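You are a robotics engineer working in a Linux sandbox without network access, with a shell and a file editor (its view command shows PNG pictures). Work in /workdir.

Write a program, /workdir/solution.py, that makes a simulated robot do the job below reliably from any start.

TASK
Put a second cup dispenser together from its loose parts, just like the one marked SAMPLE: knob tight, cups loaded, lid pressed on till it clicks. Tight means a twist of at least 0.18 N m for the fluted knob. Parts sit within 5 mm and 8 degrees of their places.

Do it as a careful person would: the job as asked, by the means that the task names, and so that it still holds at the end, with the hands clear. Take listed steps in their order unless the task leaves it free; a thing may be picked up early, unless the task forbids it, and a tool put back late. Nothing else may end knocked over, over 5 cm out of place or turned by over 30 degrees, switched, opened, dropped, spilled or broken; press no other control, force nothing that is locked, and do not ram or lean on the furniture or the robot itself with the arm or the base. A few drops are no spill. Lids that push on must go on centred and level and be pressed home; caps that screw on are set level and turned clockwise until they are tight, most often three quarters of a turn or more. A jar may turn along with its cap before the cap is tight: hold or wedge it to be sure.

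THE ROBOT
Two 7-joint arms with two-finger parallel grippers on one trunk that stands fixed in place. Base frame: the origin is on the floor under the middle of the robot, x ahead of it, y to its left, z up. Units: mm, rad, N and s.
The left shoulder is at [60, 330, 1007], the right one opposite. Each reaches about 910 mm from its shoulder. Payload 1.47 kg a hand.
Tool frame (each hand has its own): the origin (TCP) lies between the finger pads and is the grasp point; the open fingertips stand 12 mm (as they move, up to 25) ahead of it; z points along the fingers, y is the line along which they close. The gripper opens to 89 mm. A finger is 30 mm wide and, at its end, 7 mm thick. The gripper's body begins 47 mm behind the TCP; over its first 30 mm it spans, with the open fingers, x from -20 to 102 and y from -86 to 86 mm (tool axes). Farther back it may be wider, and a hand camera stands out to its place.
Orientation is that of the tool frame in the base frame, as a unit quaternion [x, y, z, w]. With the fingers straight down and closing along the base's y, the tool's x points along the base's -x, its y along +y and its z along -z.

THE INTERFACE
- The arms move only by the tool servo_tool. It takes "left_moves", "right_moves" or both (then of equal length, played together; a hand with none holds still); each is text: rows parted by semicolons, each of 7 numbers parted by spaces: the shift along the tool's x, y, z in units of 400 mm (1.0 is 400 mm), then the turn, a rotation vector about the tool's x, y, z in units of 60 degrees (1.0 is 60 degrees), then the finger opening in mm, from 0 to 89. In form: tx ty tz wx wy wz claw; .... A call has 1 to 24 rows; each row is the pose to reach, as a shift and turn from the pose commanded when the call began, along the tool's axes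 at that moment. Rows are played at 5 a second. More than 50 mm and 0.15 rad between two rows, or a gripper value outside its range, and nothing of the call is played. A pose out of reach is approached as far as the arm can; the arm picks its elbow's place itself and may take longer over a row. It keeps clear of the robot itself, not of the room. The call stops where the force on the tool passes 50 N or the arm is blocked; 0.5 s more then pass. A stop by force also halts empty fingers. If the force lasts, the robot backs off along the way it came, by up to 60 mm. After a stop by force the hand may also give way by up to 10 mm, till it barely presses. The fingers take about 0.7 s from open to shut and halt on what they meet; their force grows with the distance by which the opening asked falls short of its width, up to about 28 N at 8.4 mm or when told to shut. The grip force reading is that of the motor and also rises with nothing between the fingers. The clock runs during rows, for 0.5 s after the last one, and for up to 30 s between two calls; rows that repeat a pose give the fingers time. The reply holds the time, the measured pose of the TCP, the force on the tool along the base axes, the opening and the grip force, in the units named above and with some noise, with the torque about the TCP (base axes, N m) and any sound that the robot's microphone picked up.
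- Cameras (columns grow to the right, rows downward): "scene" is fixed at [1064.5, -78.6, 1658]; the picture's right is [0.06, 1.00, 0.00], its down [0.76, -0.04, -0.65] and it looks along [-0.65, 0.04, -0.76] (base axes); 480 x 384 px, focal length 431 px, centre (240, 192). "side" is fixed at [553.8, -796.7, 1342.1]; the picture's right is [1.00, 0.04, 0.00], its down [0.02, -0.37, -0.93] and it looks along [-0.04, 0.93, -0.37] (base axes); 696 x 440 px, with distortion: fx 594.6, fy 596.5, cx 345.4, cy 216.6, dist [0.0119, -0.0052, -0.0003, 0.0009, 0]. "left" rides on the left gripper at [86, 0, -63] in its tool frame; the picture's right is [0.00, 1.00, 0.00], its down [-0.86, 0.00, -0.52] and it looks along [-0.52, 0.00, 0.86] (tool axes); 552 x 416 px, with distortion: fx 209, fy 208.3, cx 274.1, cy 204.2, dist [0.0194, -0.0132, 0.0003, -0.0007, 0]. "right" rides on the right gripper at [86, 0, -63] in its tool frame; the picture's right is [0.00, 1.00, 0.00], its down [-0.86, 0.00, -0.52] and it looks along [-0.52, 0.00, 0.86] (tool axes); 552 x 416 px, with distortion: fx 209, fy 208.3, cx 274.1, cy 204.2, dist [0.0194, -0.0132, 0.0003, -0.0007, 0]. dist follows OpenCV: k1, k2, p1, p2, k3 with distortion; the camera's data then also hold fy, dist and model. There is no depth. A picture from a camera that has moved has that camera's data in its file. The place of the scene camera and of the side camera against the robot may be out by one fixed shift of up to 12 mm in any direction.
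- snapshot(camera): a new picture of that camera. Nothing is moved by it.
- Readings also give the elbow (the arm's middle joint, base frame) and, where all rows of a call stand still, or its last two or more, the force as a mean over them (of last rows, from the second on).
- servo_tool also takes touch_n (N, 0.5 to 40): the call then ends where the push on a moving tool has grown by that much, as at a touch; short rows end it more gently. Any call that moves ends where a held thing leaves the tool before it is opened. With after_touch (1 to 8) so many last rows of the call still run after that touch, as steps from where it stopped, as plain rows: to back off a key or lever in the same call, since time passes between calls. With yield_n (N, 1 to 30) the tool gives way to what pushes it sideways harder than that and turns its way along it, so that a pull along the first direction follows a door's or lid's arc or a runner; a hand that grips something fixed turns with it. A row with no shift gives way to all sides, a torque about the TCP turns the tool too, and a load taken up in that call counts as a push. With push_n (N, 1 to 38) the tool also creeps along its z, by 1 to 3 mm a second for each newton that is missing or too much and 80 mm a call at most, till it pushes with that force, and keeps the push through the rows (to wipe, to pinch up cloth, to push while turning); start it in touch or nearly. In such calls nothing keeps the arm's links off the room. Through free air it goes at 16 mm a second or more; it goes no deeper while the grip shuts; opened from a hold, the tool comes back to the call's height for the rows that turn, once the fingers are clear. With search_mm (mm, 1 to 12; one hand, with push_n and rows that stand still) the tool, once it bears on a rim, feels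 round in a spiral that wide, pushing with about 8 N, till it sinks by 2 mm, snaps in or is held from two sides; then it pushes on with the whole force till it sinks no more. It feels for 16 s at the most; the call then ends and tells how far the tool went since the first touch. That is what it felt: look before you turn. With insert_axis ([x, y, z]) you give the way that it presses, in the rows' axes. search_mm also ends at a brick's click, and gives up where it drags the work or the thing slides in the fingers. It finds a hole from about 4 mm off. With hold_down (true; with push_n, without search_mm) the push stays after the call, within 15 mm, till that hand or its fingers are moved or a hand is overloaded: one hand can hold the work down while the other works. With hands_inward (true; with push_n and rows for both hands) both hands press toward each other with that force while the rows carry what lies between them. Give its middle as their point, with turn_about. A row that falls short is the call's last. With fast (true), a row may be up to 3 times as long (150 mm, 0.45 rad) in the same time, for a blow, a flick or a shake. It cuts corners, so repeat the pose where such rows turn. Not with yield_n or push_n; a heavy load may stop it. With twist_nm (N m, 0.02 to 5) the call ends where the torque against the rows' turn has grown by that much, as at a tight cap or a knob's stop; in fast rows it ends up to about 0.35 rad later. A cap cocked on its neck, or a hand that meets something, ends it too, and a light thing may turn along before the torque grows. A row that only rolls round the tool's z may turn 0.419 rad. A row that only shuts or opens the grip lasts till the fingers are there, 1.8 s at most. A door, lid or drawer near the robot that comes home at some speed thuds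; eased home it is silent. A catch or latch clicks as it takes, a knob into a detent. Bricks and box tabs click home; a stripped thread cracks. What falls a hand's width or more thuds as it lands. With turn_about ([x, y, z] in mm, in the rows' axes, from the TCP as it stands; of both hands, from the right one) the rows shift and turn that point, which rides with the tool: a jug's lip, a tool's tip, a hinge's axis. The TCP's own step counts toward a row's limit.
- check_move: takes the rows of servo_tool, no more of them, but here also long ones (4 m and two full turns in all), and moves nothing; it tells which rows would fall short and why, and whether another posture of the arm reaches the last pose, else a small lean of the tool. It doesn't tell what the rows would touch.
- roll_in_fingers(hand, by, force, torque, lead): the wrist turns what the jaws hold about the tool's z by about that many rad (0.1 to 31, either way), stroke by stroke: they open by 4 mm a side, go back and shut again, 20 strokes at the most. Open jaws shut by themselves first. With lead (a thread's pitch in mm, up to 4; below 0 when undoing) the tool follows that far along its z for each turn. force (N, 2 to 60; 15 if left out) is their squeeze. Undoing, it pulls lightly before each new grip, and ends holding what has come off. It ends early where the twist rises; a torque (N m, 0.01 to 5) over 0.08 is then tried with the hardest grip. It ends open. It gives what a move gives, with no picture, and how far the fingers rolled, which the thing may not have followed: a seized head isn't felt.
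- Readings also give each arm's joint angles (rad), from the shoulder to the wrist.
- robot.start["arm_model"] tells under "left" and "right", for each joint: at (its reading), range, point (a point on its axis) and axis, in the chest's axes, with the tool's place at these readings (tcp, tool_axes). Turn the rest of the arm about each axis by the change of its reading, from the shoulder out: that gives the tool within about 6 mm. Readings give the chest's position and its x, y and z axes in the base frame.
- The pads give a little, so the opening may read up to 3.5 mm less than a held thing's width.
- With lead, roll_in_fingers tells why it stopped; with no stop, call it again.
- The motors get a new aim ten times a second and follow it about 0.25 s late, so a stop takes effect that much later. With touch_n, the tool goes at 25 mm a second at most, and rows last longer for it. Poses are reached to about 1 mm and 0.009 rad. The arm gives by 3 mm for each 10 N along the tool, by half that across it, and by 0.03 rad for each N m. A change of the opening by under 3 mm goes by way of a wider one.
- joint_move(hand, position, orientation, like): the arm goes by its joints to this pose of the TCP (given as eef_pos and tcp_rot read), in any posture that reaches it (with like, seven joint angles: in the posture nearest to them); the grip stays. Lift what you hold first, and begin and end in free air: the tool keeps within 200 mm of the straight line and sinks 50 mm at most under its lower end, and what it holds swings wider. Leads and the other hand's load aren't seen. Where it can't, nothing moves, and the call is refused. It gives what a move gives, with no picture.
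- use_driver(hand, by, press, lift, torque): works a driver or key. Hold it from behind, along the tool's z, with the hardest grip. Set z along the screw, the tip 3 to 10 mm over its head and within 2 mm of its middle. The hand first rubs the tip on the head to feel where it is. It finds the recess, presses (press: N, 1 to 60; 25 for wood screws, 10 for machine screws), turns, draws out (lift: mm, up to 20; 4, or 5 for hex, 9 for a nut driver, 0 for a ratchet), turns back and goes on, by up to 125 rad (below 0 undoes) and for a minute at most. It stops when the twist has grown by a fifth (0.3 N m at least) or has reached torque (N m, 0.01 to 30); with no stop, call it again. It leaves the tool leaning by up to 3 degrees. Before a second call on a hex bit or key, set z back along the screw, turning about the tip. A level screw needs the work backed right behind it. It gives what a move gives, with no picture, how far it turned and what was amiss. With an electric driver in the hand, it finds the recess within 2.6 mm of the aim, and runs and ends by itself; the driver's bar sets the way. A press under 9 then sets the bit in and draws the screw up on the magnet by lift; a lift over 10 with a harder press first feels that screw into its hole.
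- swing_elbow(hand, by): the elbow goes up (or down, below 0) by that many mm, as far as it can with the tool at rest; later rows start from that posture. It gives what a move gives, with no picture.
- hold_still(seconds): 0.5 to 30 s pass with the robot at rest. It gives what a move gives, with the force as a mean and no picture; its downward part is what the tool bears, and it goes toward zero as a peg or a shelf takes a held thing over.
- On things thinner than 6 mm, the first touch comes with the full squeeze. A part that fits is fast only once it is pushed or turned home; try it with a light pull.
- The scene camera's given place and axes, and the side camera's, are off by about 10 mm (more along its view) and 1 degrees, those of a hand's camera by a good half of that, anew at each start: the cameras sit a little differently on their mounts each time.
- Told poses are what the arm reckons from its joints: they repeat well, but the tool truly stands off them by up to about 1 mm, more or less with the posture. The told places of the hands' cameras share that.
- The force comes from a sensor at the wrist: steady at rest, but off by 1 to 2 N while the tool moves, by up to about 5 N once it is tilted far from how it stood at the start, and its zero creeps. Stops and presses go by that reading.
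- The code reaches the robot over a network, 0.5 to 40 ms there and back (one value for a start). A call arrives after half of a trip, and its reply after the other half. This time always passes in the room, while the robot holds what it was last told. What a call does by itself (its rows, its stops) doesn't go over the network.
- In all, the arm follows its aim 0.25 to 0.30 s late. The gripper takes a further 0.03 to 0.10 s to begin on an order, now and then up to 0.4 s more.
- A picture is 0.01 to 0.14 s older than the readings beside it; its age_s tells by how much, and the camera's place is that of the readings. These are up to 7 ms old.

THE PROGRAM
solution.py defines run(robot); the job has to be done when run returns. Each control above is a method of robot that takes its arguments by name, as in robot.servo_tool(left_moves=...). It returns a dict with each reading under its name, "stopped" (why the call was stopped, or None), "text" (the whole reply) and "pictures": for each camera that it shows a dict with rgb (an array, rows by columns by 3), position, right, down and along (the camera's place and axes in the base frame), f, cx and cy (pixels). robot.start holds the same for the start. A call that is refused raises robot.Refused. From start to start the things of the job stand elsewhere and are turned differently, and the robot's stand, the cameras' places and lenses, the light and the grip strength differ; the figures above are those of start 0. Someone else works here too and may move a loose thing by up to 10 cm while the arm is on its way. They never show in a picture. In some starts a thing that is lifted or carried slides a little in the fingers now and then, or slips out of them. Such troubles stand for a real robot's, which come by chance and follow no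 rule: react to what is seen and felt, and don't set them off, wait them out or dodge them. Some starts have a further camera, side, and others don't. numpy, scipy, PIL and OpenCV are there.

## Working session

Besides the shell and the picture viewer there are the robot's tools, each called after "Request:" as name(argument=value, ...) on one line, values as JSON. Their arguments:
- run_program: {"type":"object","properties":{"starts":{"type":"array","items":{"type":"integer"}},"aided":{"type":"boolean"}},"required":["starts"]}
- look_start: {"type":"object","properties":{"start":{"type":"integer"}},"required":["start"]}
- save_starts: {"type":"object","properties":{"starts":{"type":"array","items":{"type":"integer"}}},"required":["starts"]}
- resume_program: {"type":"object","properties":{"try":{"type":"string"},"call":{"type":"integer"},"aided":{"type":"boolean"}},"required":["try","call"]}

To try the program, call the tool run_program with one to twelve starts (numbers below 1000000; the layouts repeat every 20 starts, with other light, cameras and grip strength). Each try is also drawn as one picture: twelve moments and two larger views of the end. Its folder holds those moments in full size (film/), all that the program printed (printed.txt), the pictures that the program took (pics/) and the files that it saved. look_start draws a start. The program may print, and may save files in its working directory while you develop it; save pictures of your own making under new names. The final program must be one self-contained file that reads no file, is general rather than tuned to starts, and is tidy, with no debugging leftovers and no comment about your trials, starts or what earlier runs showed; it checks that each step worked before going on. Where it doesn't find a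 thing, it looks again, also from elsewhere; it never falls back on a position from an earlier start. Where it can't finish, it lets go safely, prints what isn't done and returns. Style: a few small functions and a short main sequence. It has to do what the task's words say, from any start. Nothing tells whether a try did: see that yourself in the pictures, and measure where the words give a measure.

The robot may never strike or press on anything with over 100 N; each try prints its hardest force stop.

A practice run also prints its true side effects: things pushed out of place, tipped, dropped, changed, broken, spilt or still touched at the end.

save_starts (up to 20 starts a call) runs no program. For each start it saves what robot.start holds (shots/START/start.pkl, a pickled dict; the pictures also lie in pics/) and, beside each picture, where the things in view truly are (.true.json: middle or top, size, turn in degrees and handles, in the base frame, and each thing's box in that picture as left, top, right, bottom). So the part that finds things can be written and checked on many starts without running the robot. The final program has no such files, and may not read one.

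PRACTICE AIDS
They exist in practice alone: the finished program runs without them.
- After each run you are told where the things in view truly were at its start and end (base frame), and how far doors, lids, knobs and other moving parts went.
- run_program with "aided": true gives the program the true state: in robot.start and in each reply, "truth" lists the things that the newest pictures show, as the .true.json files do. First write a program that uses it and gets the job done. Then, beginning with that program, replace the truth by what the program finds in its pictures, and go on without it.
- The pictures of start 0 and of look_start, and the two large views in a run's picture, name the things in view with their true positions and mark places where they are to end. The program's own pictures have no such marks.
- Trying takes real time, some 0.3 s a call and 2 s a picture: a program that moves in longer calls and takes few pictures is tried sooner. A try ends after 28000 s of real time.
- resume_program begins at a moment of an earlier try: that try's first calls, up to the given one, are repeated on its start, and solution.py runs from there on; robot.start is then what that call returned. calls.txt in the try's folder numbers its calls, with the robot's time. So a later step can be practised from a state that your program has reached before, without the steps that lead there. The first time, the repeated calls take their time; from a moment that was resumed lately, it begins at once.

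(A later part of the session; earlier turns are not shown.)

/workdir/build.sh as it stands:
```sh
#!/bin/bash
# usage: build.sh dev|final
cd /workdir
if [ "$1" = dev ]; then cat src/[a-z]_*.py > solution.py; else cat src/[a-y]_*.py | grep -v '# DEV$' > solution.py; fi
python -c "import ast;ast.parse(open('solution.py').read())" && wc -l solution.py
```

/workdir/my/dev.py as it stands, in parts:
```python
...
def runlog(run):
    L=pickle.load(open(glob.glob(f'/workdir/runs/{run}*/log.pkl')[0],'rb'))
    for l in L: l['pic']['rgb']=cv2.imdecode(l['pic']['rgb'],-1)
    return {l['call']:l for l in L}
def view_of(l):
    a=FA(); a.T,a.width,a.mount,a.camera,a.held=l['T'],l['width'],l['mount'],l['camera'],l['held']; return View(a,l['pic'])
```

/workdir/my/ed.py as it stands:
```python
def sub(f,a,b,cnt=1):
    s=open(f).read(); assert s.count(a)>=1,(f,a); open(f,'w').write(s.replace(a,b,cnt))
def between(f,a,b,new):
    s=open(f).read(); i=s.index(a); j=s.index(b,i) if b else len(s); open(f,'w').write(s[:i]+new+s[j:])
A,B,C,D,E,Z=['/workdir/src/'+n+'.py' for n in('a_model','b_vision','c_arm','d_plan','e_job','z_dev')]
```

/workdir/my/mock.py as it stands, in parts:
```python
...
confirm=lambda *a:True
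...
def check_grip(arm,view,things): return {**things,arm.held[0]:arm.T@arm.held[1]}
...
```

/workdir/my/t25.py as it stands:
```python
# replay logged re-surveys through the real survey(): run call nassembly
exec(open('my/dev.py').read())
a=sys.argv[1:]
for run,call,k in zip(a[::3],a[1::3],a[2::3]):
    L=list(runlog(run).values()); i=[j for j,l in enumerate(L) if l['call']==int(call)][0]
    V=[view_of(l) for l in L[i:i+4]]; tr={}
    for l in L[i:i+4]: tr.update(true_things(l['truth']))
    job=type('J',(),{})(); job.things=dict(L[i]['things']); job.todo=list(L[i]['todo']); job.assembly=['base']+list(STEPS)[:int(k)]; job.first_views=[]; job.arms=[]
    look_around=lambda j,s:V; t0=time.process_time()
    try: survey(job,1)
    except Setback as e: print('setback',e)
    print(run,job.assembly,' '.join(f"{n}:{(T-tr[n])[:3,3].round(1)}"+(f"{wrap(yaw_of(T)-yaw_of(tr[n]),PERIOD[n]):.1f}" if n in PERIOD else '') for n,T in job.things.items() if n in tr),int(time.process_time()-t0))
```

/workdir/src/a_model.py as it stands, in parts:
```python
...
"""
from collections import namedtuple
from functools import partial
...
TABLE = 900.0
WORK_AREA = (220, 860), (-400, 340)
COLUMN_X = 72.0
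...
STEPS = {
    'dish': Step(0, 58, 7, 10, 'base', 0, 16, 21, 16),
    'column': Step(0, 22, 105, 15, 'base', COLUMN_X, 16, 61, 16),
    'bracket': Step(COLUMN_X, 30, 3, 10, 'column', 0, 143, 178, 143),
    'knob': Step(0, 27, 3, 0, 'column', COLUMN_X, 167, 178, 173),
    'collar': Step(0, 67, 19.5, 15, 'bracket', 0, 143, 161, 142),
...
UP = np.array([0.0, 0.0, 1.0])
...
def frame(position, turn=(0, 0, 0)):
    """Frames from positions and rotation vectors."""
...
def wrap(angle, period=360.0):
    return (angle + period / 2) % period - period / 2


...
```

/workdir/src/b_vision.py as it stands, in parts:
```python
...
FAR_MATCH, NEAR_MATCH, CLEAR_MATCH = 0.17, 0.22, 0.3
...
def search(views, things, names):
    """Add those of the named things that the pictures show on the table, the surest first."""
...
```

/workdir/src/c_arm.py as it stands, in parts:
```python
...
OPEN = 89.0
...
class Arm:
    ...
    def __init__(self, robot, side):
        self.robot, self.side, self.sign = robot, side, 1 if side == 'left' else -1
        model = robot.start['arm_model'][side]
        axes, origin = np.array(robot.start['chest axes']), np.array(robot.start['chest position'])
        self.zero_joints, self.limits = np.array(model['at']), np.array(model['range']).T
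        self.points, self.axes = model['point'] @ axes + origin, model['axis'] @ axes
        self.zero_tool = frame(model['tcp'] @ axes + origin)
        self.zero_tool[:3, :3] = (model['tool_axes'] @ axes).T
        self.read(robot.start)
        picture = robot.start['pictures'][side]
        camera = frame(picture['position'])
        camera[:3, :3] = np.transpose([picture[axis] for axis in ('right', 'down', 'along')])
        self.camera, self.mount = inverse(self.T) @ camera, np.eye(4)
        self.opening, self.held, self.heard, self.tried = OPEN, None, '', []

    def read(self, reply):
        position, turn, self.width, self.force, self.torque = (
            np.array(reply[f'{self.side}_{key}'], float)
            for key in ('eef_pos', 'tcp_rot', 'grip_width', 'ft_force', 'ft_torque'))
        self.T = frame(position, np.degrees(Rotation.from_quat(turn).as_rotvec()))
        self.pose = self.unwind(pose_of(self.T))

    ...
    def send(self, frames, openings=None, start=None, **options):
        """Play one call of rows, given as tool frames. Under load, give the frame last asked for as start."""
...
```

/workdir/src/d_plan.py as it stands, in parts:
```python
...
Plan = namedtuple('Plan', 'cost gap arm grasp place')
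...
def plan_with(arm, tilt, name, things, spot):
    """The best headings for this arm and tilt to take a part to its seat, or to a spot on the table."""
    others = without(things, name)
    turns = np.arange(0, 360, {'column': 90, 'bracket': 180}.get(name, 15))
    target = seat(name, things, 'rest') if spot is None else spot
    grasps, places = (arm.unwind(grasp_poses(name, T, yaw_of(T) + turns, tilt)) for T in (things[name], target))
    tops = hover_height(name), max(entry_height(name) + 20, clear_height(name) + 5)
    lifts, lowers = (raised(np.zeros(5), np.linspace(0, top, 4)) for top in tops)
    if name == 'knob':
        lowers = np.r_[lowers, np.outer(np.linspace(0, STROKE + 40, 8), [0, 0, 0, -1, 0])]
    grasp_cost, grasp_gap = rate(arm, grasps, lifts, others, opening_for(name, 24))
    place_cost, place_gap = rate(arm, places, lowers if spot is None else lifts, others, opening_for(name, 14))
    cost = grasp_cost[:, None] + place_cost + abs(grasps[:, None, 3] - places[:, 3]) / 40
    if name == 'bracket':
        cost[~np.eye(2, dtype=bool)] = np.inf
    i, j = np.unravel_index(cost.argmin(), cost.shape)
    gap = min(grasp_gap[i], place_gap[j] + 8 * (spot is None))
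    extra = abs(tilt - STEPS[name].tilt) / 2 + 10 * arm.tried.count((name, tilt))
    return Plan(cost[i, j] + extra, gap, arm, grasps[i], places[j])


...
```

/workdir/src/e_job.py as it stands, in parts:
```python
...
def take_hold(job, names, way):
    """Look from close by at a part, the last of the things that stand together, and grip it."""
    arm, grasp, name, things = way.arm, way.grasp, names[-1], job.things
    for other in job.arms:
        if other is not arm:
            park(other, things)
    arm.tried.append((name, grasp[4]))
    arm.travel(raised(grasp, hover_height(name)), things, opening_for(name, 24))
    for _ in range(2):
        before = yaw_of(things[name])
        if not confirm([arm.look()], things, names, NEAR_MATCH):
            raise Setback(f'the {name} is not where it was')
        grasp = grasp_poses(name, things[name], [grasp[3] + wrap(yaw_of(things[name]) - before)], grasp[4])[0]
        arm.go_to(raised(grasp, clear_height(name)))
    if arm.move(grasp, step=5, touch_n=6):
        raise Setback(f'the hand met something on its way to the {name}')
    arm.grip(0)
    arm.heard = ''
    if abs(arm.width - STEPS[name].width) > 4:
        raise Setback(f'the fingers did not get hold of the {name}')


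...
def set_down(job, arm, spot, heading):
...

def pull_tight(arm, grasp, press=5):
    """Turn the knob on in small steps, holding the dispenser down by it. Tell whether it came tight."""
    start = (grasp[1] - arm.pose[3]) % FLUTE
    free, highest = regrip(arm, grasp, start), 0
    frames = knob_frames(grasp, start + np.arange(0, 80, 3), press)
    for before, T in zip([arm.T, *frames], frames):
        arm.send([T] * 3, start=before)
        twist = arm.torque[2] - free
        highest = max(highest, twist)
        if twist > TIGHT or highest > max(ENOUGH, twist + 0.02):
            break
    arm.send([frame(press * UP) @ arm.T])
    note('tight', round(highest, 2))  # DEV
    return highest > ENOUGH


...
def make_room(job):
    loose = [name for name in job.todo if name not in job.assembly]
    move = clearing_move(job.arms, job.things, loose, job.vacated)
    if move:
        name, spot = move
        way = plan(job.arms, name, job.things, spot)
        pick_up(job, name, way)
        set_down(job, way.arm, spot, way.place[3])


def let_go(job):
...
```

```bash
cd /workdir && cat > my/tight.py <<'EOF'
import re,sys,glob
for f in sorted(glob.glob(f'runs/{sys.argv[1]}*/dev.txt')):
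    L=open(f).read().split('\n')
    for k in [i for i,l in enumerate(L) if ' tight ' in l]:
        j=max(i for i in range(k) if 'twist_nm' in L[i]); out=[]
        S=[l for l in L[:k] if 'twist_nm' in l]
        P=lambda l:re.search(r'\[\s*(\S+)\s+(\S+)\s+(\S+)\s+(\S+)\s+(\S+)\s*\] F \[.*, (.*)\] Tz (\S+) w (\S+)',l)
        for l in L[j+3:k]:
            m=P(l); out.append(f'{float(m[4]):.0f}:{m[7]}/{float(m[6]):.0f}N')
        print(f[5:16],len(S),'w',[P(l)[8] for l in S[:3]+S[-1:]],'Fz',max(float(P(l)[6]) for l in S),'Tz',max(float(P(l)[7]) for l in S[:-1]),' '.join(out),L[k].split()[-1])
EOF
python my/tight.py 017; for s in 53 61; do grep -B3 -A2 "SETBACK.*slipped" runs/017_start$s/dev.txt | cut -c1-170; done
```

```text
017_start51 25 w ['26.2', '25.9', '25.9', '26.2'] Fz 4.7 Tz 0.06 9:-0.06/1N 9:-0.02/9N 6:0.11/8N 3:0.14/8N 0:0.15/8N -3:0.18/8N -6:0.23/8N -9:0.29/8N -9:0.2/1N 0.29
017_start52 27 w ['28.5', '26.9', '27.7', '26.5'] Fz 6.7 Tz 0.04 7:0.01/0N 7:0.01/8N 4:0.07/7N 1:0.11/7N -2:0.14/8N -5:0.18/8N -8:0.18/7N -11:0.21/8N -14:0.26/8N -14:0.2/2N 0.26
017_start53 25 w ['28.1', '28.1', '26.5', '26.5'] Fz 5.3 Tz 0.03 52:0.0/0N 52:-0.04/7N 49:0.11/7N 46:0.11/7N 43:0.15/7N 40:0.18/7N 37:0.21/7N 34:0.28/7N 34:0.21/0N 0.28
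017_start56 25 w ['26.4', '27.9', '27.9', '26.4'] Fz 5.7 Tz 0.04 91:0.05/0N 91:0.02/8N 89:0.09/8N 86:0.11/8N 83:0.13/8N 80:0.17/8N 77:0.23/8N 74:0.24/8N 71:0.28/8N 71:0.21/2N 0.27
017_start57 25 w ['25.9', '26.5', '25.9', '26.5'] Fz 5.7 Tz 0.08 80:-0.01/2N 80:-0.01/9N 78:0.12/9N 75:0.14/8N 72:0.17/9N 69:0.21/8N 66:0.23/8N 63:0.28/8N 63:0.18/2N 0.29
017_start58 25 w ['26.3', '28.1', '28.1', '26.3'] Fz 5.3 Tz 0.05 80:0.01/0N 80:0.0/5N 77:0.08/5N 75:0.11/4N 72:0.14/5N 69:0.16/5N 66:0.18/4N 63:0.22/5N 60:0.26/4N 57:0.25/4N 54:0.35/5N 54:0.16/-2N 0.33
017_start59 25 w ['26.5', '26.5', '26.5', '26.5'] Fz 5.9 Tz 0.08 9:0.0/1N 9:-0.01/8N 7:0.12/7N 4:0.17/7N 1:0.16/6N -2:0.21/7N -5:0.23/6N -8:0.29/7N -8:0.21/2N 0.27
017_start60 26 w ['27.2', '27.2', '28.5', '26.5'] Fz 6.0 Tz 0.04 70:0.0/-0N 70:-0.02/7N 67:0.12/7N 65:0.22/7N 62:0.2/7N 59:0.25/6N 56:0.26/7N 56:0.18/0N 0.26
017_start61 25 w ['28.1', '28.1', '26.5', '26.5'] Fz 5.4 Tz 0.02 -6:-0.01/0N -6:-0.02/6N -8:0.11/5N -11:0.12/5N -14:0.15/5N -17:0.17/5N -20:0.21/5N -23:0.23/5N -26:0.25/5N -26:0.18/-0N 0.27
017_start63 25 w ['28.5', '27.5', '26.2', '26.2'] Fz 5.5 Tz 0.02 -4:-0.02/-1N -4:-0.01/2N -7:0.09/3N -10:0.12/3N -13:0.15/3N -16:0.18/3N -19:0.24/3N -19:0.1/-4N 0.26
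017_start64 25 w ['28.0', '28.0', '26.3', '26.3'] Fz 5.9 Tz 0.04 50:0.01/-0N 50:0.02/6N 48:0.14/6N 45:0.14/5N 42:0.17/5N 39:0.19/5N 36:0.26/5N 33:0.28/5N 33:0.19/-0N 0.27
 50  698       l t=132.6 n=15 [ 598.2 -139.1 1032.8  -56.    20. ] F [0.1, -0.1, 0.2] Tz 0.01 w 46.4 {'touch_n': 6}  
 51  700       l t=133.8 n=1 [ 598.2 -139.1 1032.9  -56.    20. ] F [-0.2, 0.3, 0.2] Tz 0.01 w 21.9   
 52  703       l t=136.0 n=6 [ 598.6 -139.  1114.4  -56.    20. ] F [-0.2, 0.3, 0.0] Tz 0.0 w 0.0  stopped in row 6 (left hand): the held thing left the tool; the command
 52  703 SETBACK the column slipped out of the fingers
 53  705       l t=136.9 n=1 [ 598.5 -139.  1114.4  -56.    20. ] F [-0.2, 0.3, 0.0] Tz 0.0 w 14.0   
 53  705 route left [[598.0, -139.0, 1114.0, -56.0, 20.0], [250.0, 400.0, 1270.0, -0.0, 0.0], [250.0, 400.0, 1270.0, -0.0, 0.0]] gap 53.0 53.0
259 1439       r t=499.2 n=4 [ 710.4   18.8 1099.4   30.    30.4] F [0.7, 0.2, -0.5] Tz 0.0 w 48.8   
259 1439 route right [[515.0, -86.0, 1379.0, 30.0, 30.0], [406.0, -56.0, 1379.0, 44.0, 30.0], [444.0, -26.0, 1316.0, 44.0, 30.0]] gap 97.0 13.0
260 1441       r t=500.4 n=15 [ 710.6   15.  1105.    29.7   30.8] F [1.2, -1.2, 1.9] Tz 0.07 w 0.0  stopped in row 2 (right hand): the held thing left the tool; the comm
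260 1441 SETBACK the cups slipped out of the fingers
261 1442       r t=501.4 n=1 [ 709.    18.4 1100.1   30.    30. ] F [1.0, 0.0, -0.6] Tz 0.03 w 14.0   
261 1443 route right [[709.0, 18.0, 1100.0, 30.0, 30.0], [250.0, -400.0, 1270.0, -0.0, 0.0], [250.0, -400.0, 1270.0, -0.0, 0.0]] gap 76.0 76.0
```

```bash
cd /workdir && cat > /tmp/e.py <<'EOF'
exec(open('my/ed.py').read())
sub(E,"def pull_tight(arm, grasp, press=5):","def pull_tight(arm, grasp, press=7):")
sub(E,"arm.send([frame(press * UP) @ arm.T])","arm.send([frame((press - 2) * UP) @ arm.T])")
sub(A,"WORK_AREA = (220, 860), (-400, 340)","WORK_AREA = (190, 860), (-420, 360)")
EOF
python /tmp/e.py; python - <<'EOF'
import json,glob,re,collections
import numpy as np
for i in range(20):
    th={}
    for f in glob.glob(f'/workdir/shots/{i}/pics/000_*.true.json'):
        for t in json.load(open(f))['things']: th[t['name']]=t
    s=th.get('pocket scanner')
    if i==0: print(s); print(sorted(th))
    if not s: print(i,'none'); continue
    c=np.array(s['centre'][:2]); a=np.radians(s['yaw']); R=np.array([[np.cos(a),np.sin(a)],[-np.sin(a),np.cos(a)]]); half=np.array(s['size'][:2])/2
    out=[]
    for n in ('drip dish','ring bracket','collar','fluted knob','dispenser lid','clear tube','cup stack','square column'):
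        d=np.linalg.norm((abs(R@(np.array(th[n]['centre'][:2])-c))-half).clip(0))
        if d<130: out.append(f'{n.split()[-1]} {d:.0f}')
    print(i,c,s['yaw'],out)
S=collections.defaultdict(list)
for f in sorted(glob.glob('/workdir/runs/01[57]*/dev.txt')):
    L=open(f).read().split('\n')
    for i,l in enumerate(L):
        m=re.search(r'look, held (\w+) true-est \[(.*)\]',l)
        if m and ' target ' in L[i+2] and not (f[13:24] in('015_start52','015_start56') and m[1]=='knob'):
            e=np.array(m[2].split(),float); S[m[1]].append((round(np.hypot(*e[:2]),1),e[2],f[14:25]))
for n,v in S.items(): print(n,len(v),[(float(a),float(b),c) for a,b,c in sorted(v)[-3:]],'z',min(x[1] for x in v),max(x[1] for x in v))
EOF
```

```text
None
['clear tube', 'collar', 'cup stack', 'dispenser base', 'dispenser lid', 'drip dish', 'fluted knob', 'gift bag cord', 'ring bracket', 'sample cup dispenser', 'square column']
0 none
1 none
2 none
3 none
4 none
5 none
6 none
7 none
8 none
9 none
10 none
11 [ 666. -280.] -90.0 ['tube 88', 'stack 76']
12 none
13 none
14 [ 566. -180.] -90.0 ['tube 73', 'stack 50', 'column 85']
15 none
16 none
17 none
18 [ 716. -230.] -90.0 ['tube 87', 'stack 65', 'column 126']
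19 none
dish 23 [(1.4, -0.5, '015_start51'), (1.9, -0.7, '015_start56'), (1.9, -0.7, '017_start56')] z -1.7 0.6
column 28 [(1.1, -0.6, '015_start56'), (1.1, -0.6, '017_start63'), (1.9, -0.3, '017_start57')] z -2.6 0.6
bracket 23 [(1.6, -0.2, '017_start58'), (2.3, -0.7, '015_start51'), (2.4, -1.6, '017_start51')] z -10.6 0.1
knob 31 [(1.6, 0.0, '015_start53'), (1.6, 0.4, '017_start60'), (2.0, -0.2, '017_start53')] z -4.7 0.6
collar 21 [(1.3, -0.0, '015_start48'), (1.4, 0.5, '015_start51'), (1.7, 0.1, '017_start63')] z -0.2 1.4
tube 21 [(1.1, 0.4, '015_start48'), (1.5, 0.3, '017_start51'), (2.0, -0.1, '015_start51')] z -1.1 0.8
cups 21 [(1.3, -0.9, '017_start58'), (1.3, -0.6, '015_start48'), (1.5, -1.8, '015_start51')] z -3.4 -0.4
lid 21 [(1.4, -0.0, '017_start58'), (1.5, -0.1, '015_start51'), (1.6, -0.5, '017_start51')] z -2.2 0.2
```

```bash
cd /workdir && cat > my/scan.py <<'EOF'
import pickle,glob,collections,json
import numpy as np
TH=collections.defaultdict(dict)
for f in sorted(glob.glob('/workdir/runs/01[0-7]*/log.pkl')):
    i=int(f.split('start')[1].split('/')[0])%20
    try: L=pickle.load(open(f,'rb'))
    except Exception: continue
    for l in L:
        for t in l.get('truth') or []: TH[i].setdefault(t['name'],t)
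for i in range(20):
    for f in glob.glob(f'/workdir/shots/{i}/pics/000_*.true.json'):
        for t in json.load(open(f))['things']: TH[i][t['name']]=t
pickle.dump(dict(TH),open('/workdir/my/all_truth.pkl','wb'))
for i in range(20):
    th=TH[i]; s=th.get('pocket scanner')
    if i==0: print(s); print(sorted({n for t in TH.values() for n in t}))
    if not s: print(i,'none'); continue
    c=np.array(s['centre'][:2]); a=np.radians(s['yaw']); R=np.array([[np.cos(a),np.sin(a)],[-np.sin(a),np.cos(a)]]); half=np.array(s['size'][:2])/2
    out=[]
    for n in ('drip dish','ring bracket','collar','fluted knob','dispenser lid','clear tube','cup stack','square column'):
        d=np.linalg.norm((abs(R@(np.array(th[n]['centre'][:2])-c))-half).clip(0))
        if d<130: out.append(f'{n.split()[-1]} {d:.0f}')
    print(i,c,s['yaw'],out)
EOF
python my/scan.py
```

```text
{'name': 'pocket scanner', 'centre': [810.0, -80.0, 912.0], 'size': [48.0, 127.0, 24.0], 'yaw': -45.0, 'tilt': 0, 'foot_top_z': [900.0, 924.0]}
['blank ticket holder', 'clear tube', 'coin print paper cup', 'collar', 'cup stack', 'dispenser base', 'dispenser lid', 'drip dish', 'flat gift bag', 'fluted knob', 'gift bag cord', 'orange print paper cup', 'pocket scanner', 'ring bracket', 'sample cup dispenser', 'scan key', 'scanner power key', 'single cup ticket holder', 'square column']
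0 [810. -80.] -45.0 ['bracket 118', 'tube 86', 'stack 73']
1 [810.  -9.] -45.0 ['stack 64']
2 [810. -80.] -45.0 ['tube 63', 'stack 78']
3 [810.  -9.] -45.0 ['knob 93', 'tube 110']
4 [ 716. -230.] -90.0 ['bracket 116', 'tube 72', 'column 115']
5 [810. -80.] -45.0 ['bracket 101', 'tube 112', 'column 118']
6 [810.  -9.] -45.0 ['tube 93']
7 [ 716. -230.] -90.0 ['tube 101', 'stack 54', 'column 122']
8 [810. -80.] -45.0 ['lid 70', 'column 115']
9 [846.  26.] -45.0 ['tube 58']
10 [775. -45.] -45.0 ['tube 103', 'column 78']
11 [ 666. -280.] -90.0 ['tube 88', 'stack 76']
12 [810.  -9.] -45.0 ['bracket 123', 'tube 98', 'stack 73']
13 [810. -80.] -45.0 ['tube 93', 'stack 73']
14 [ 566. -180.] -90.0 ['tube 73', 'stack 50', 'column 85']
15 [ 716. -230.] -90.0 ['bracket 130', 'lid 99', 'tube 74']
16 [775.  26.] -45.0 ['bracket 126', 'stack 66', 'column 118']
17 [810. -80.] -45.0 ['tube 71', 'stack 81']
18 [ 716. -230.] -90.0 ['tube 87', 'stack 65', 'column 126']
19 [810. -80.] -45.0 ['tube 92', 'stack 52']
```

```bash
cd /workdir && cat > /tmp/e.py <<'EOF'
exec(open('my/ed.py').read())
sub(D,"""    cost = grasp_cost[:, None] + place_cost""","""    for earlier in arm.tried[name]:
        grasp_cost += 10 * (abs(wrap(grasps[:, 3] - earlier[3], 180)) < 25) + 10 * (abs(tilt - earlier[4]) < 5)
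    cost = grasp_cost[:, None] + place_cost""")
sub(D,"""    extra = abs(tilt - STEPS[name].tilt) / 2 + 10 * arm.tried.count((name, tilt))
    return Plan(cost[i, j] + extra, gap, arm, grasps[i], places[j])""","""    return Plan(cost[i, j] + abs(tilt - STEPS[name].tilt) / 2, gap, arm, grasps[i], places[j])""")
sub(C,"self.opening, self.held, self.heard, self.tried = OPEN, None, '', []","self.opening, self.held, self.heard, self.tried = OPEN, None, '', defaultdict(list)")
sub(A,"from collections import namedtuple","from collections import defaultdict, namedtuple")
sub(E,"arm.tried.append((name, grasp[4]))","arm.tried[name].append(grasp)")
sub(E,"        set_down(job, way.arm, spot, way.place[3])\n","        set_down(job, way.arm, spot, way.place[3])\n        way.arm.tried[name].pop()\n")
EOF
python /tmp/e.py; export OMP_NUM_THREADS=1 OPENBLAS_NUM_THREADS=1; (python my/mock.py 2 & python my/t25.py 015_start52 208 4; python my/t23.py 2>&1 | tail -3; wait) | cut -c1-300; cat > my/t27.py <<'EOF'
exec(open('my/dev.py').read())
L=runlog('017_start59'); l=[l for l in L.values() if l['held'] and l['held'][0]=='cups'][0]; v=view_of(l)
sc=check_grip(v.arm,v,l['things']); print(confirm([v],sc,['base','dish','column','bracket','knob','collar','tube'],NEAR_MATCH))
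EOF
python my/t27.py; ./build.sh dev
```

```text
015_start52 ['base', 'dish', 'column', 'bracket', 'knob'] base:[-0.5 -0.5 -0. ]0.0 sample:[-0.7  0.1  0. ]0.7 tube:[0.2 0.  0. ] collar:[-1.   0.5 -0. ] dish:[-1.   0.4 -0. ] lid:[-1.  -0.8  0. ] column:[-0.7 -0.3 -0. ]0.0 bracket:[-0.1 -1.  -0. ]1.0 cups:[-0.6 -0.   0. ] knob:[-0.7 -0.3 -0. ] 7
{}
The dispenser is assembled.
2 dis l10 g16 | lid r20 g23 | col l10 g68 | bra l10 g19 | kno r0 g19 | col l10 g17 | tub r30 g27 | cup r30 g22 | lid l20 g20 
   gaps {'dish': -3, 'column': -3, 'bracket': -3, 'knob': 3, 'collar': 27, 'tube': -3, 'cups': -3, 'lid': -3, 'end': 31} calls 236 rows 1388 cpu 42 []
grip cups [-0.1 -0.1 -0.1  0. ] 25 [-5.2  0.1 -1.   2.6] 159 SLID
True
1195 solution.py
```

```bash
cd /workdir && ls && wc -l src/*.py && cat build.sh && ls runs | tail -20
```

```text
build.sh
my
pics
runs
shots
solution.py
src
start0
  218 src/a_model.py
  255 src/b_vision.py
  197 src/c_arm.py
  116 src/d_plan.py
  334 src/e_job.py
   75 src/z_dev.py
 1195 total
#!/bin/bash
# usage: build.sh dev|final
cd /workdir
if [ "$1" = dev ]; then cat src/[a-z]_*.py > solution.py; else cat src/[a-y]_*.py | grep -v '# DEV$' > solution.py; fi
python -c "import ast;ast.parse(open('solution.py').read())" && wc -l solution.py
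016_start57
016_start58
016_start59
016_start60
016_start61
016_start62
016_start63
016_start64
017_start51
017_start52
017_start53
017_start56
017_start57
017_start58
017_start59
017_start60
017_start61
017_start62
017_start63
017_start64
```

```bash
cd /workdir && cat src/a_model.py src/b_vision.py
```

```text
"""Assemble a cup dispenser from its loose parts, guided by the two hand cameras.

Lengths are in mm and angles in degrees. A frame is a 4 x 4 matrix. A part's frame has its origin
at the part's foot, z up and x toward the column. A hand pose is (x, y, z, heading, tilt): heading
is the direction in which the hand camera stands out, tilt leans the fingers that way.
"""
from collections import defaultdict, namedtuple
from functools import partial
from itertools import product
from operator import attrgetter, itemgetter

import cv2
import numpy as np
from scipy.spatial.transform import Rotation

# ---------------------------------------------------------------- the parts

TABLE = 900.0
WORK_AREA = (190, 860), (-420, 360)
COLUMN_X = 72.0
TEAL, DARK, GREY = range(3)

# An upright piece of a part. a, b: lower and upper radius if round, else half length and width.
# rims: further edges that go round it, each (radius, height).
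Solid = namedtuple('Solid', 'round x a b z0 z1 colour bore rims')


def ring(radius, z0, z1, colour, bore=0, rims=(), x=0, top=None):
    return Solid(True, x, radius, top or radius, z0, z1, colour, bore, rims)


def block(a, b, z0, z1, colour, rims=(), x=0):
    return Solid(False, x, a, b, z0, z1, colour, 0, rims)


SHAPES = {
    'base': [block(70, 55, 2, 15, TEAL, x=24), ring(34.5, 16, 21, TEAL, 30, [(31.5, 21)]),
             block(15, 15, 16, 61, TEAL, [(12.5, 61)], COLUMN_X)],
    'dish': [ring(29, 0, 18.4, GREY, 25.7, [(25.7, 18.4)])],
    'column': [block(11, 11, 0, 143.8, GREY, [(10, 145)]), ring(2.7, 145, 161.5, GREY)],
    'bracket': [ring(36, 0, 18, TEAL, 30, [(31.5, 18), (30, 0)]), block(12, 14, 0, 18, TEAL, x=46),
                block(15, 15, 0, 23.5, TEAL, x=COLUMN_X), ring(4, 22, 23.5, TEAL, x=COLUMN_X)],
    'knob': [ring(13.5, 5, 17, DARK, rims=[(2.8, 17.7)])],
    'collar': [ring(29, 0, 8, GREY, 23.2, [(23.2, 1), (23.2, 8), (25.8, 8)]),
               ring(29.3, 8, 24, GREY, 26.2, [(26.3, 24)]), ring(33.4, 18, 35.4, GREY, 29.3, [(29.5, 34)])],
    'tube': [ring(28.9, 0, 59.3, GREY, 26.6), ring(28.9, 59.3, 74.7, TEAL, 26.6, [(26.6, 73.5), (26.6, 59.3)])],
    'cups': [ring(16.5, 0, 52, GREY, top=22), ring(25, 52, 90, GREY, rims=[(17.5, 90)]),
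             ring(25, 90, 135.5, GREY, 22.8, [(22.8, 135.8)])],
    'lid': [ring(32.5, 0, 12.4, GREY), ring(10.4, 12.4, 29.6, GREY)],
}
PERIOD = {'base': 360, 'sample': 360, 'bracket': 360, 'column': 90}

# grip_x, width, low, tilt: where the fingers hold the part, how wide it is there, how low they may
# reach and how they best lean. on: the part that takes it. x, z: its place in the base's frame.
# entry, rest: the heights at which it enters that place and to which it goes without force.
Step = namedtuple('Step', 'grip_x width low tilt on x z entry rest')
STEPS = {
    'dish': Step(0, 58, 7, 10, 'base', 0, 16, 21, 16),
    'column': Step(0, 22, 105, 15, 'base', COLUMN_X, 16, 61, 16),
    'bracket': Step(COLUMN_X, 30, 3, 10, 'column', 0, 143, 178, 143),
    'knob': Step(0, 27, 3, 0, 'column', COLUMN_X, 167, 178, 173),
    'collar': Step(0, 67, 19.5, 15, 'bracket', 0, 143, 161, 142),
    'tube': Step(0, 58, 45, 30, 'collar', 0, 165, 178, 164),
    'cups': Step(0, 50, 112, 30, 'tube', 0, 96, 240, 143),
    'lid': Step(0, 21, 14.5, 15, 'tube', 0, 232, 240, 235),
}
SHAPES['sample'] = SHAPES['base'] + [
    s._replace(x=s.x + step.x, z0=s.z0 + step.z, z1=s.z1 + step.z, rims=())
    for name, step in STEPS.items() for s in SHAPES[name]]

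# ---------------------------------------------------------------- geometry

UP = np.array([0.0, 0.0, 1.0])
HIGH_ABOVE = 5000 * UP


def frame(position, turn=(0, 0, 0)):
    """Frames from positions and rotation vectors."""
    position, turn = np.broadcast_arrays(position, turn)
    T = np.tile(np.eye(4), position.shape[:-1] + (1, 1))
    T[..., :3, :3] = Rotation.from_rotvec(np.radians(turn)).as_matrix()
    T[..., :3, 3] = position
    return T


def nudge(six):
    return frame(six[..., :3], six[..., 3:])


def offset(T):
    return np.r_[T[:3, 3], np.degrees(Rotation.from_matrix(T[:3, :3]).as_rotvec())]


def inverse(T):
    return np.linalg.inv(T)


def apply(T, points):
    return points @ np.swapaxes(T[..., :3, :3], -1, -2) + T[..., None, :3, 3]


def yaw_of(T):
    return np.degrees(np.arctan2(T[1, 0], T[0, 0]))


def wrap(angle, period=360.0):
    return (angle + period / 2) % period - period / 2


def fingertip(opening):
    """How far the fingertips stand ahead of the TCP."""
    return np.sqrt(55 ** 2 - (opening / 2 - 9) ** 2) - 30


def contour(s, a, b, z, spacing):
    """Points round a solid at height z, and their tangents."""
    if s.round:
        t = np.linspace(0, 2 * np.pi, max(8, int(2 * np.pi * a / spacing)), endpoint=False)
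        return np.c_[s.x + a * np.cos(t), a * np.sin(t), z + 0 * t], np.c_[-np.sin(t), np.cos(t), 0 * t]
    corners = np.array([[a, b, 0], [-a, b, 0], [-a, -b, 0], [a, -b, 0]]) + [s.x, 0, z]
    return joined(segment(p, q, spacing) for p, q in zip(corners, np.roll(corners, 1, 0)))


def segment(p, q, spacing):
    length = np.linalg.norm(np.subtract(q, p)) + 1e-9
    count = max(1, int(length / spacing))
    return np.linspace(p, q, count + 2)[1:-1], np.tile(np.subtract(q, p) / length, (count, 1))


def joined(pieces):
    return tuple(map(np.concatenate, zip(*pieces)))


def edges(name, eye, spacing):
    """Points on the edges of a part that show from the eye, and their tangents, in its own frame."""
    pieces = []
    for s in SHAPES[name]:
        pieces += [contour(s, s.a, s.b, s.z0, spacing), contour(s, s.b if s.round else s.a, s.b, s.z1, spacing)]
        pieces += [contour(s, radius, radius, z, spacing) for radius, z in s.rims]
        away = np.hypot(eye[0] - s.x, eye[1])
        if not s.round:
            uprights = [[(i * s.a, j * s.b)] * 2 for i in (-1, 1) for j in (-1, 1)]
        elif away > s.a:
            angles = np.arctan2(eye[1], eye[0] - s.x) + np.arccos(s.a / away) * np.array([-1, 1])
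            uprights = [np.outer([s.a, s.b], [np.cos(t), np.sin(t)]) for t in angles]
        else:
            uprights = []
        pieces += [segment((s.x + p[0], p[1], s.z0), (s.x + q[0], q[1], s.z1), spacing) for p, q in uprights]
    points, tangents = joined(pieces)
    seen = ~hidden(name, points, eye)
    return points[seen], tangents[seen]


def colour_points(name):
    """Points just under the faces that show from above, and the colour that each should have."""
    pieces = []
    for s in SHAPES[name]:
        a, b = ((size + s.bore) / 2 if s.bore else 0.75 * size for size in (s.a, s.b))
        points = contour(s, a, b, s.z1, 0.5 * a)[0]
        points = points[~hidden(name, points, HIGH_ABOVE)] - 4 * UP
        pieces.append((points, np.full(len(points), s.colour)))
    return joined(pieces)


def crossing(s, points, rays, a, b):
    """From where to where the rays lie within a solid's walls, as fractions of their length."""
    p, d = points[:, :2] - [s.x, 0], rays[:, :2]
    if s.round:
        dd, pd = (d * d).sum(1) + 1e-9, (p * d).sum(1)
        root = np.sqrt(np.maximum(pd ** 2 - dd * ((p * p).sum(1) - ((a + b) / 2) ** 2), 0))
        return (-pd - root) / dd, (-pd + root) / dd
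    t = np.sort([(-p - [a, b]) / d, (-p + [a, b]) / d], 0)
    return t[0].max(1), t[1].min(1)


def hidden(name, points, eye, skin=0.5):
    """Which points a part hides from the eye, all in its own frame."""
    rays = eye - points + 1e-7
    result = np.zeros(len(points), bool)
    for s in SHAPES[name]:
        z = np.sort((np.array([[s.z0 + skin], [s.z1 - skin]]) - points[:, 2]) / rays[:, 2], 0)
        near, far = crossing(s, points, rays, s.a - skin, s.b - skin)
        near, far = np.maximum(near, z[0]).clip(0), np.minimum(far, z[1]).clip(None, 1)
        bore_near, bore_far = crossing(s, points, rays, s.bore + skin, s.bore + skin)
        result |= (far > near) & ((near < bore_near) | (far > bore_far))
    return result


def distances(name, T, points):
    """Distance of points from each solid of a part, its hollows taken as filled."""
    x, y, z = np.moveaxis((points - T[:3, 3]) @ T[:3, :3], -1, 0)
    for s in SHAPES[name]:
        if s.round:
            side = (np.hypot(x - s.x, y) - s.b).clip(0)
        else:
            side = np.hypot((abs(x - s.x) - s.a).clip(0), (abs(y) - s.b).clip(0))
        yield np.hypot(side, np.maximum(z - s.z1, s.z0 - z).clip(0))


def is_free(spots, things, margin=8):
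    free = np.ones(spots.shape[:-1], bool)
    for name, T in things.items():
        for distance in distances(name, T, spots + 8 * UP):
            free &= distance > margin
    return free


def without(things, name):
    return {other: T for other, T in things.items() if other != name}


def height(name):
    return max(s.z1 for s in SHAPES[name])


def seat(name, things, level='z'):
    """Where a part belongs."""
    return things['base'] @ frame([STEPS[name].x, 0, getattr(STEPS[name], level)])

# ---------------------------------------------------------------- vision

# The least likeness at which a thing counts as seen: from the lookouts, from close by, and beyond doubt.
FAR_MATCH, NEAR_MATCH, CLEAR_MATCH = 0.17, 0.22, 0.3
# Expected errors: x, y, z and the turns about these axes.
MOUNT_ERROR = np.array([7, 7, 7, 0.7, 0.7, 0.7])
# Straight pieces of a finger's outline in the tool's axes, from the middle of its tip's inner edge.
FINGER = np.array([[(15, 7.9, -15), (15, 7.9, -3)], [(15, 6.5, -1.5), (15, 2, -1.5)],
                   [(13, 0.35, -1.5), (-13, 0.35, -1.5)], [(-15, 0.35, -5), (-15, 0.35, -30)]])


class View:
    """A picture of a hand camera, prepared for matching."""

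    def __init__(self, arm, picture):
        self.arm, self.tool, self.opening = arm, arm.T, float(arm.width)
        self.lens = np.array([[picture['f'], 0, picture['cx'] - 0.5],
                              [0, picture.get('fy', picture['f']), picture['cy'] - 0.5], [0, 0, 1]])
        rgb = np.float32(picture['rgb'])
        maps = cv2.initUndistortRectifyMap(self.lens, np.float64(picture.get('dist', np.zeros(5))), None,
                                           self.lens, rgb.shape[1::-1], cv2.CV_32F)
        rgb = cv2.GaussianBlur(cv2.remap(rgb, *maps, cv2.INTER_CUBIC, borderMode=cv2.BORDER_REPLICATE), (0, 0), 0.7)
        self.rgb = rgb = rgb.clip(0) / np.percentile(rgb, 85)
        dx, dy = (cv2.Scharr(rgb, -1, *order, scale=1 / 32) for order in ((1, 0), (0, 1)))
        energy = (dx * dx + dy * dy).sum(2)
        self.noise = 0.012 + 2 * np.sqrt(np.percentile(energy, 35))
        scale = cv2.dilate(energy, np.ones((3, 3))) + self.noise ** 2
        grain = np.dstack([(dx * dx - dy * dy).sum(2) / scale, 2 * (dx * dy).sum(2) / scale])
        self.grain = 1.3 * grain - 0.8 * cv2.GaussianBlur(grain, (0, 0), 3)
        r, g, b = np.moveaxis(rgb, 2, 0)
        teal = ((np.minimum(g, b) - r) / (g + r + 0.15) * 8 - 0.7).clip(0, 1)
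        dark = (3.2 - 6 * rgb.max(2)).clip(0, 1) * (1 - teal)
        self.colours = np.dstack([teal, dark, 1 - teal])
        self.mask_hand()

    @property
    def camera(self):
        return self.tool @ self.arm.camera @ self.arm.mount

    def project(self, points, T=np.eye(4)):
        """The pixels of points that are given in the frame T, or in each of several frames."""
        M = np.float32(self.lens @ (inverse(self.camera) @ T)[..., :3, :])
        x, y, z = np.tensordot(np.moveaxis(M, -2, 0), np.float32(np.c_[points, np.ones(len(points))].T), 1)
        scale = 1 / np.maximum(z, 1)
        return np.stack([x * scale, y * scale], -1)

    def mask_hand(self):
        """Mark the pixels that show the room, and those that show what is between the fingers."""
        self.inside = np.pad(np.ones(np.subtract(self.rgb.shape[:2], (42, 10)), np.float32), ((5, 37), (5, 5)))
        clear, y, tip = self.inside.copy(), self.opening / 2, fingertip(self.opening)
        finger = [(0, tip + 1), (9, tip + 1), (20, tip - 45), (0, tip - 45)]
        links = [(2, tip - 40), (35, tip - 36), (70, -65), (-5, -65)]
        for outline, side in product((finger, links), (-1, 1)):
            corners = [(x, side * (y + out - 1), z) for out, z in outline for x in (-16, 16)]
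            cv2.fillConvexPoly(clear, cv2.convexHull(np.int32(self.project(corners, self.tool))), 0)
        self.clear = cv2.erode(clear, np.ones((5, 5)))

    def eye_in(self, T):
        return (inverse(T) @ self.camera)[:3, 3]

    def unhidden(self, name, points, things):
        """Which points of a thing neither the hand nor another thing hides."""
        at = self.project(points, things[name])
        between = abs(apply(inverse(self.tool) @ things[name], points)[:, 1]) < self.opening / 2 + 0.7
        seen = np.where(between, lookup(self.inside, at), lookup(self.clear, at)) > 0.9
        for other, T in things.items():
            if other != name:
                seen[seen] = ~hidden(other, apply(inverse(T) @ things[name], points[seen]), self.eye_in(T))
        return seen

    def visible_edges(self, name, things):
        """Points on the edges of a thing that show, evenly spread in the picture, and their tangents."""
        T, eye = things[name], self.eye_in(things[name])
        points, tangents = edges(name, eye, np.linalg.norm(eye - height(name) * UP) / 90)
        seen = np.flatnonzero(self.unhidden(name, points, things))
        seen = seen[np.unique(self.project(points[seen], T) // 2.5 @ [1, 1000], return_index=True)[1]]
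        return apply(T, points[seen]), tangents[seen] @ T[:3, :3].T

    def finger_edges(self):
        outline = FINGER + [0, self.opening / 2, fingertip(self.opening)]
        points, tangents = joined(segment(p * [1, side, 1], q * [1, side, 1], 1.0)
                                  for side in (-1, 1) for p, q in outline)
        return apply(self.tool, points), tangents @ self.tool[:3, :3].T

    def edge_match(self, points, tangents, T=np.eye(4)):
        """How well the picture's edges run along the tangents, from -1 to 1 for each point."""
        at = self.project(points, T)
        u, v = np.moveaxis(self.project(points + tangents, T) - at, -1, 0)
        grain = lookup(self.grain, at)
        return (grain[..., 0] * (v * v - u * u) - grain[..., 1] * 2 * u * v) / (u * u + v * v + 1e-3)

    def edge_sums(self, points, tangents, frames):
        return in_batches(lambda T: self.edge_match(points, tangents, T).sum(1), frames)

    def colour_match(self, points, colours, T):
        return lookup(self.colours, self.project(points, T))[..., np.arange(len(colours)), colours]

    def edge_errors(self, points, tangents, reach):
        """For each point: pixels to the nearest edge, their change with the point, and a weight."""
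        at = self.project(points)
        normal = (self.project(points + tangents) - at)[:, ::-1] * [1, -1]
        normal /= np.linalg.norm(normal, axis=1, keepdims=True) + 1e-9
        across = np.arange(-reach - 0.75, reach + 0.8, 0.25)
        profile = lookup(self.rgb, at[:, None] + normal[:, None] * across[:, None], cv2.INTER_CUBIC)
        slope = np.linalg.norm(profile[:, 4:] - profile[:, :-4], axis=2)
        peaks = slope[:, 1:-1] * (slope[:, 1:-1] >= np.maximum(slope[:, 2:], slope[:, :-2]))
        peaks, across = peaks / (peaks + 2 * self.noise), across[3:-3]
        best = (peaks * np.exp(-1.5 * (across / reach) ** 2)).argmax(1)
        change = np.stack([((self.project(points + step) - at) * normal).sum(1) for step in np.eye(3)], 1)
        return across[best], change, peaks[np.arange(len(best)), best] ** 2


def in_batches(function, frames, size=150):
    return np.concatenate([function(frames[k:k + size]) for k in range(0, len(frames) or 1, size)])


def lookup(image, at, method=cv2.INTER_LINEAR):
    """The image's values at the given pixels."""
    flat = np.float32(at).reshape(-1, 2)
    padded = np.pad(flat, ((0, 1024 - len(flat) % 1024), (0, 0))).reshape(-1, 1024, 2)
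    values = cv2.remap(image, padded, None, method).reshape((-1,) + image.shape[2:])
    return values[:len(flat)].reshape(at.shape[:-1] + image.shape[2:])


def lever(points, change, pivot):
    """How the errors change as the points shift along and turn about the pivot's axes."""
    return np.c_[change @ pivot[:3, :3], np.radians(np.cross(points - pivot[:3, 3], change)) @ pivot[:3, :3]]


def fit(views, things, groups, reaches, calibrate=False, guess=np.zeros(6)):
    """Move groups of things, each (names, pivot, expected error), until their edges meet the pictures."""
    arms = list({view.arm: None for view in views}) if calibrate else []
    sigma = np.concatenate([group[2] for group in groups] + [MOUNT_ERROR for _ in arms])
    state = np.array([guess for _ in groups] + [offset(arm.mount) for arm in arms])
    first = dict(things)

    def adopt():
        for (names, pivot, _), six in zip(groups, state):
            things.update({name: pivot @ nudge(six) @ inverse(pivot) @ first[name] for name in names})
        for arm, six in zip(arms, state[len(groups):]):
            arm.mount = nudge(six)

    adopt()
    for reach in reaches:
        rows = []
        for view in views:
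            seen = [(k, *view.visible_edges(name, things)) for k, group in enumerate(groups) for name in group[0]]
            for k, points, tangents in seen + [(None, *view.finger_edges())] * calibrate:
                error, change, weight = view.edge_errors(points, tangents, reach)
                J = np.zeros((len(points),) + state.shape)
                if k is not None:
                    J[:, k] = lever(points, change, groups[k][1] @ frame(state[k, :3]))
                if calibrate:
                    J[:, len(groups) + arms.index(view.arm)] = -lever(points, change, view.camera)
                rows.append((error, J.reshape(len(points), state.size), weight))
        error, J, weight = joined(rows)
        step = np.zeros(state.size)
        for _ in range(8):
            JW = J.T * (0.3 * weight / (1 + ((error - J @ step) / (0.35 * reach)) ** 2) ** 2)
            step = np.linalg.solve(JW @ J + np.diag(sigma ** -2.0), JW @ error - state.ravel() / sigma ** 2)
        state += step.reshape(-1, 6)
        adopt()


def likeness(views, things, names):
    """How well the pictures show the things at their places, by their edges and colours."""
    edge, colour = [np.zeros(5)], [np.ones(1)]
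    for view, name in product(views, names):
        edge.append(view.edge_match(*view.visible_edges(name, things)))
        points, colours = colour_points(name)
        seen = view.unhidden(name, points, things)
        colour.append(view.colour_match(points[seen], colours[seen], things[name]))
    return np.concatenate(edge).mean() * np.sqrt(np.concatenate(colour).mean())


def evidence(views, things, names, moves=np.eye(4)[None]):
    """How much of the things' edges the pictures show, for each of these moves of them."""
    return sum(view.edge_sums(*view.visible_edges(name, things), moves) for view, name in product(views, names))


def align(views, things, names, pivot, error, tries=1):
    """Fit things as one body: try many poses within the expected error and refine the best ones."""
    trials = np.random.default_rng(0).normal(size=(2 * 18 ** np.sum(error > 1), 6)) * (error > 1)
    scores = evidence(views, things, names, pivot @ nudge(trials * error) @ inverse(pivot))
    scores *= 1 - 0.01 * (trials ** 2).sum(1)
    fits = []
    for _ in range(tries):
        guess = trials[scores.argmax()]
        scores[np.linalg.norm(trials - guess, axis=1) < 0.4] = -np.inf
        fits.append(dict(things))
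        fit(views, fits[-1], [(names, pivot, error)], (3, 2, 2), guess=guess * error)
    things.update(max(fits, key=lambda result: evidence(views, result, names)))
    return likeness(views, things, names)


def grid(*axes):
    return np.stack(np.meshgrid(*axes), -1).reshape(-1, len(axes))


def find_mount(views):
    """Shift a camera until the fingers stand where its pictures show them."""
    shifts = grid(np.arange(-14, 14.1), np.arange(-14, 14.1), np.arange(-26, 26.1, 2))
    score = sum(view.edge_sums(*view.finger_edges(), frame(-shifts @ view.camera[:3, :3].T)) for view in views)
    views[0].arm.mount = frame(shifts[score.argmax()])
    fit(views, {}, [], (5, 4, 3, 2), calibrate=True)
    for view in views:
        view.mask_hand()


def mean_match(views, match, points, values, T):
    """The mean of a match for each frame T, over the points that the hand does not hide."""
    total, count = 0, len(points) * 0.7
    for view in views:
        clear = lookup(view.clear, view.project(points, T))
        total, count = total + (match(view, points, values, T) * clear).sum(1), count + clear.sum(1)
    return total / count


def candidates(views, name, things, count=6):
    """The likeliest upright places of a thing in the part of the work area that is still free."""
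    step = {'base': 9, 'sample': 9, 'bracket': 5}.get(name, 3)
    spots = grid(*(np.arange(*span, step) for span in WORK_AREA), TABLE)
    spots = spots[is_free(spots, things)]
    colours, outline = colour_points(name), edges(name, HIGH_ABOVE, (4 if name == 'column' else 2.5) * step)
    places, scores = [], []
    for yaw in np.arange(0, PERIOD.get(name, 1), 15):
        T = frame(spots, UP * yaw)
        colour = in_batches(partial(mean_match, views, View.colour_match, *colours), T, 1000)
        likely = colour > 0.6 * colour.max()
        edge = in_batches(partial(mean_match, views, View.edge_match, *outline), T[likely], 500)
        places.append(T[likely])
        scores.append(colour[likely] * (edge + 0.1))
    places, scores = np.concatenate(places), np.concatenate(scores)
    for _ in range(count):
        best = places[scores.argmax()]
        yield best
        scores[np.linalg.norm(places[:, :3, 3] - best[:3, 3], axis=1) < 5 * step] = -1


def table_error(name, spread=1.0):
    """The expected error in the place of a thing that stands upright at a known height."""
    return np.array([4 * spread, 4 * spread, 0.01, 0.01, 0.01, 5 * spread if name in PERIOD else 0.01])


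def search(views, things, names):
    """Add those of the named things that the pictures show on the table, the surest first."""
    finds = []
    for name in names:
        for T in candidates(views, name, things):
            trial = {**things, name: T}
            finds.append((align(views, trial, [name], T, table_error(name)), name, trial[name]))
    for score, name, T in sorted(finds, key=lambda find: -find[0]):
        if score > FAR_MATCH and name not in things and is_free(T[:3, 3], things):
            things[name] = T
```

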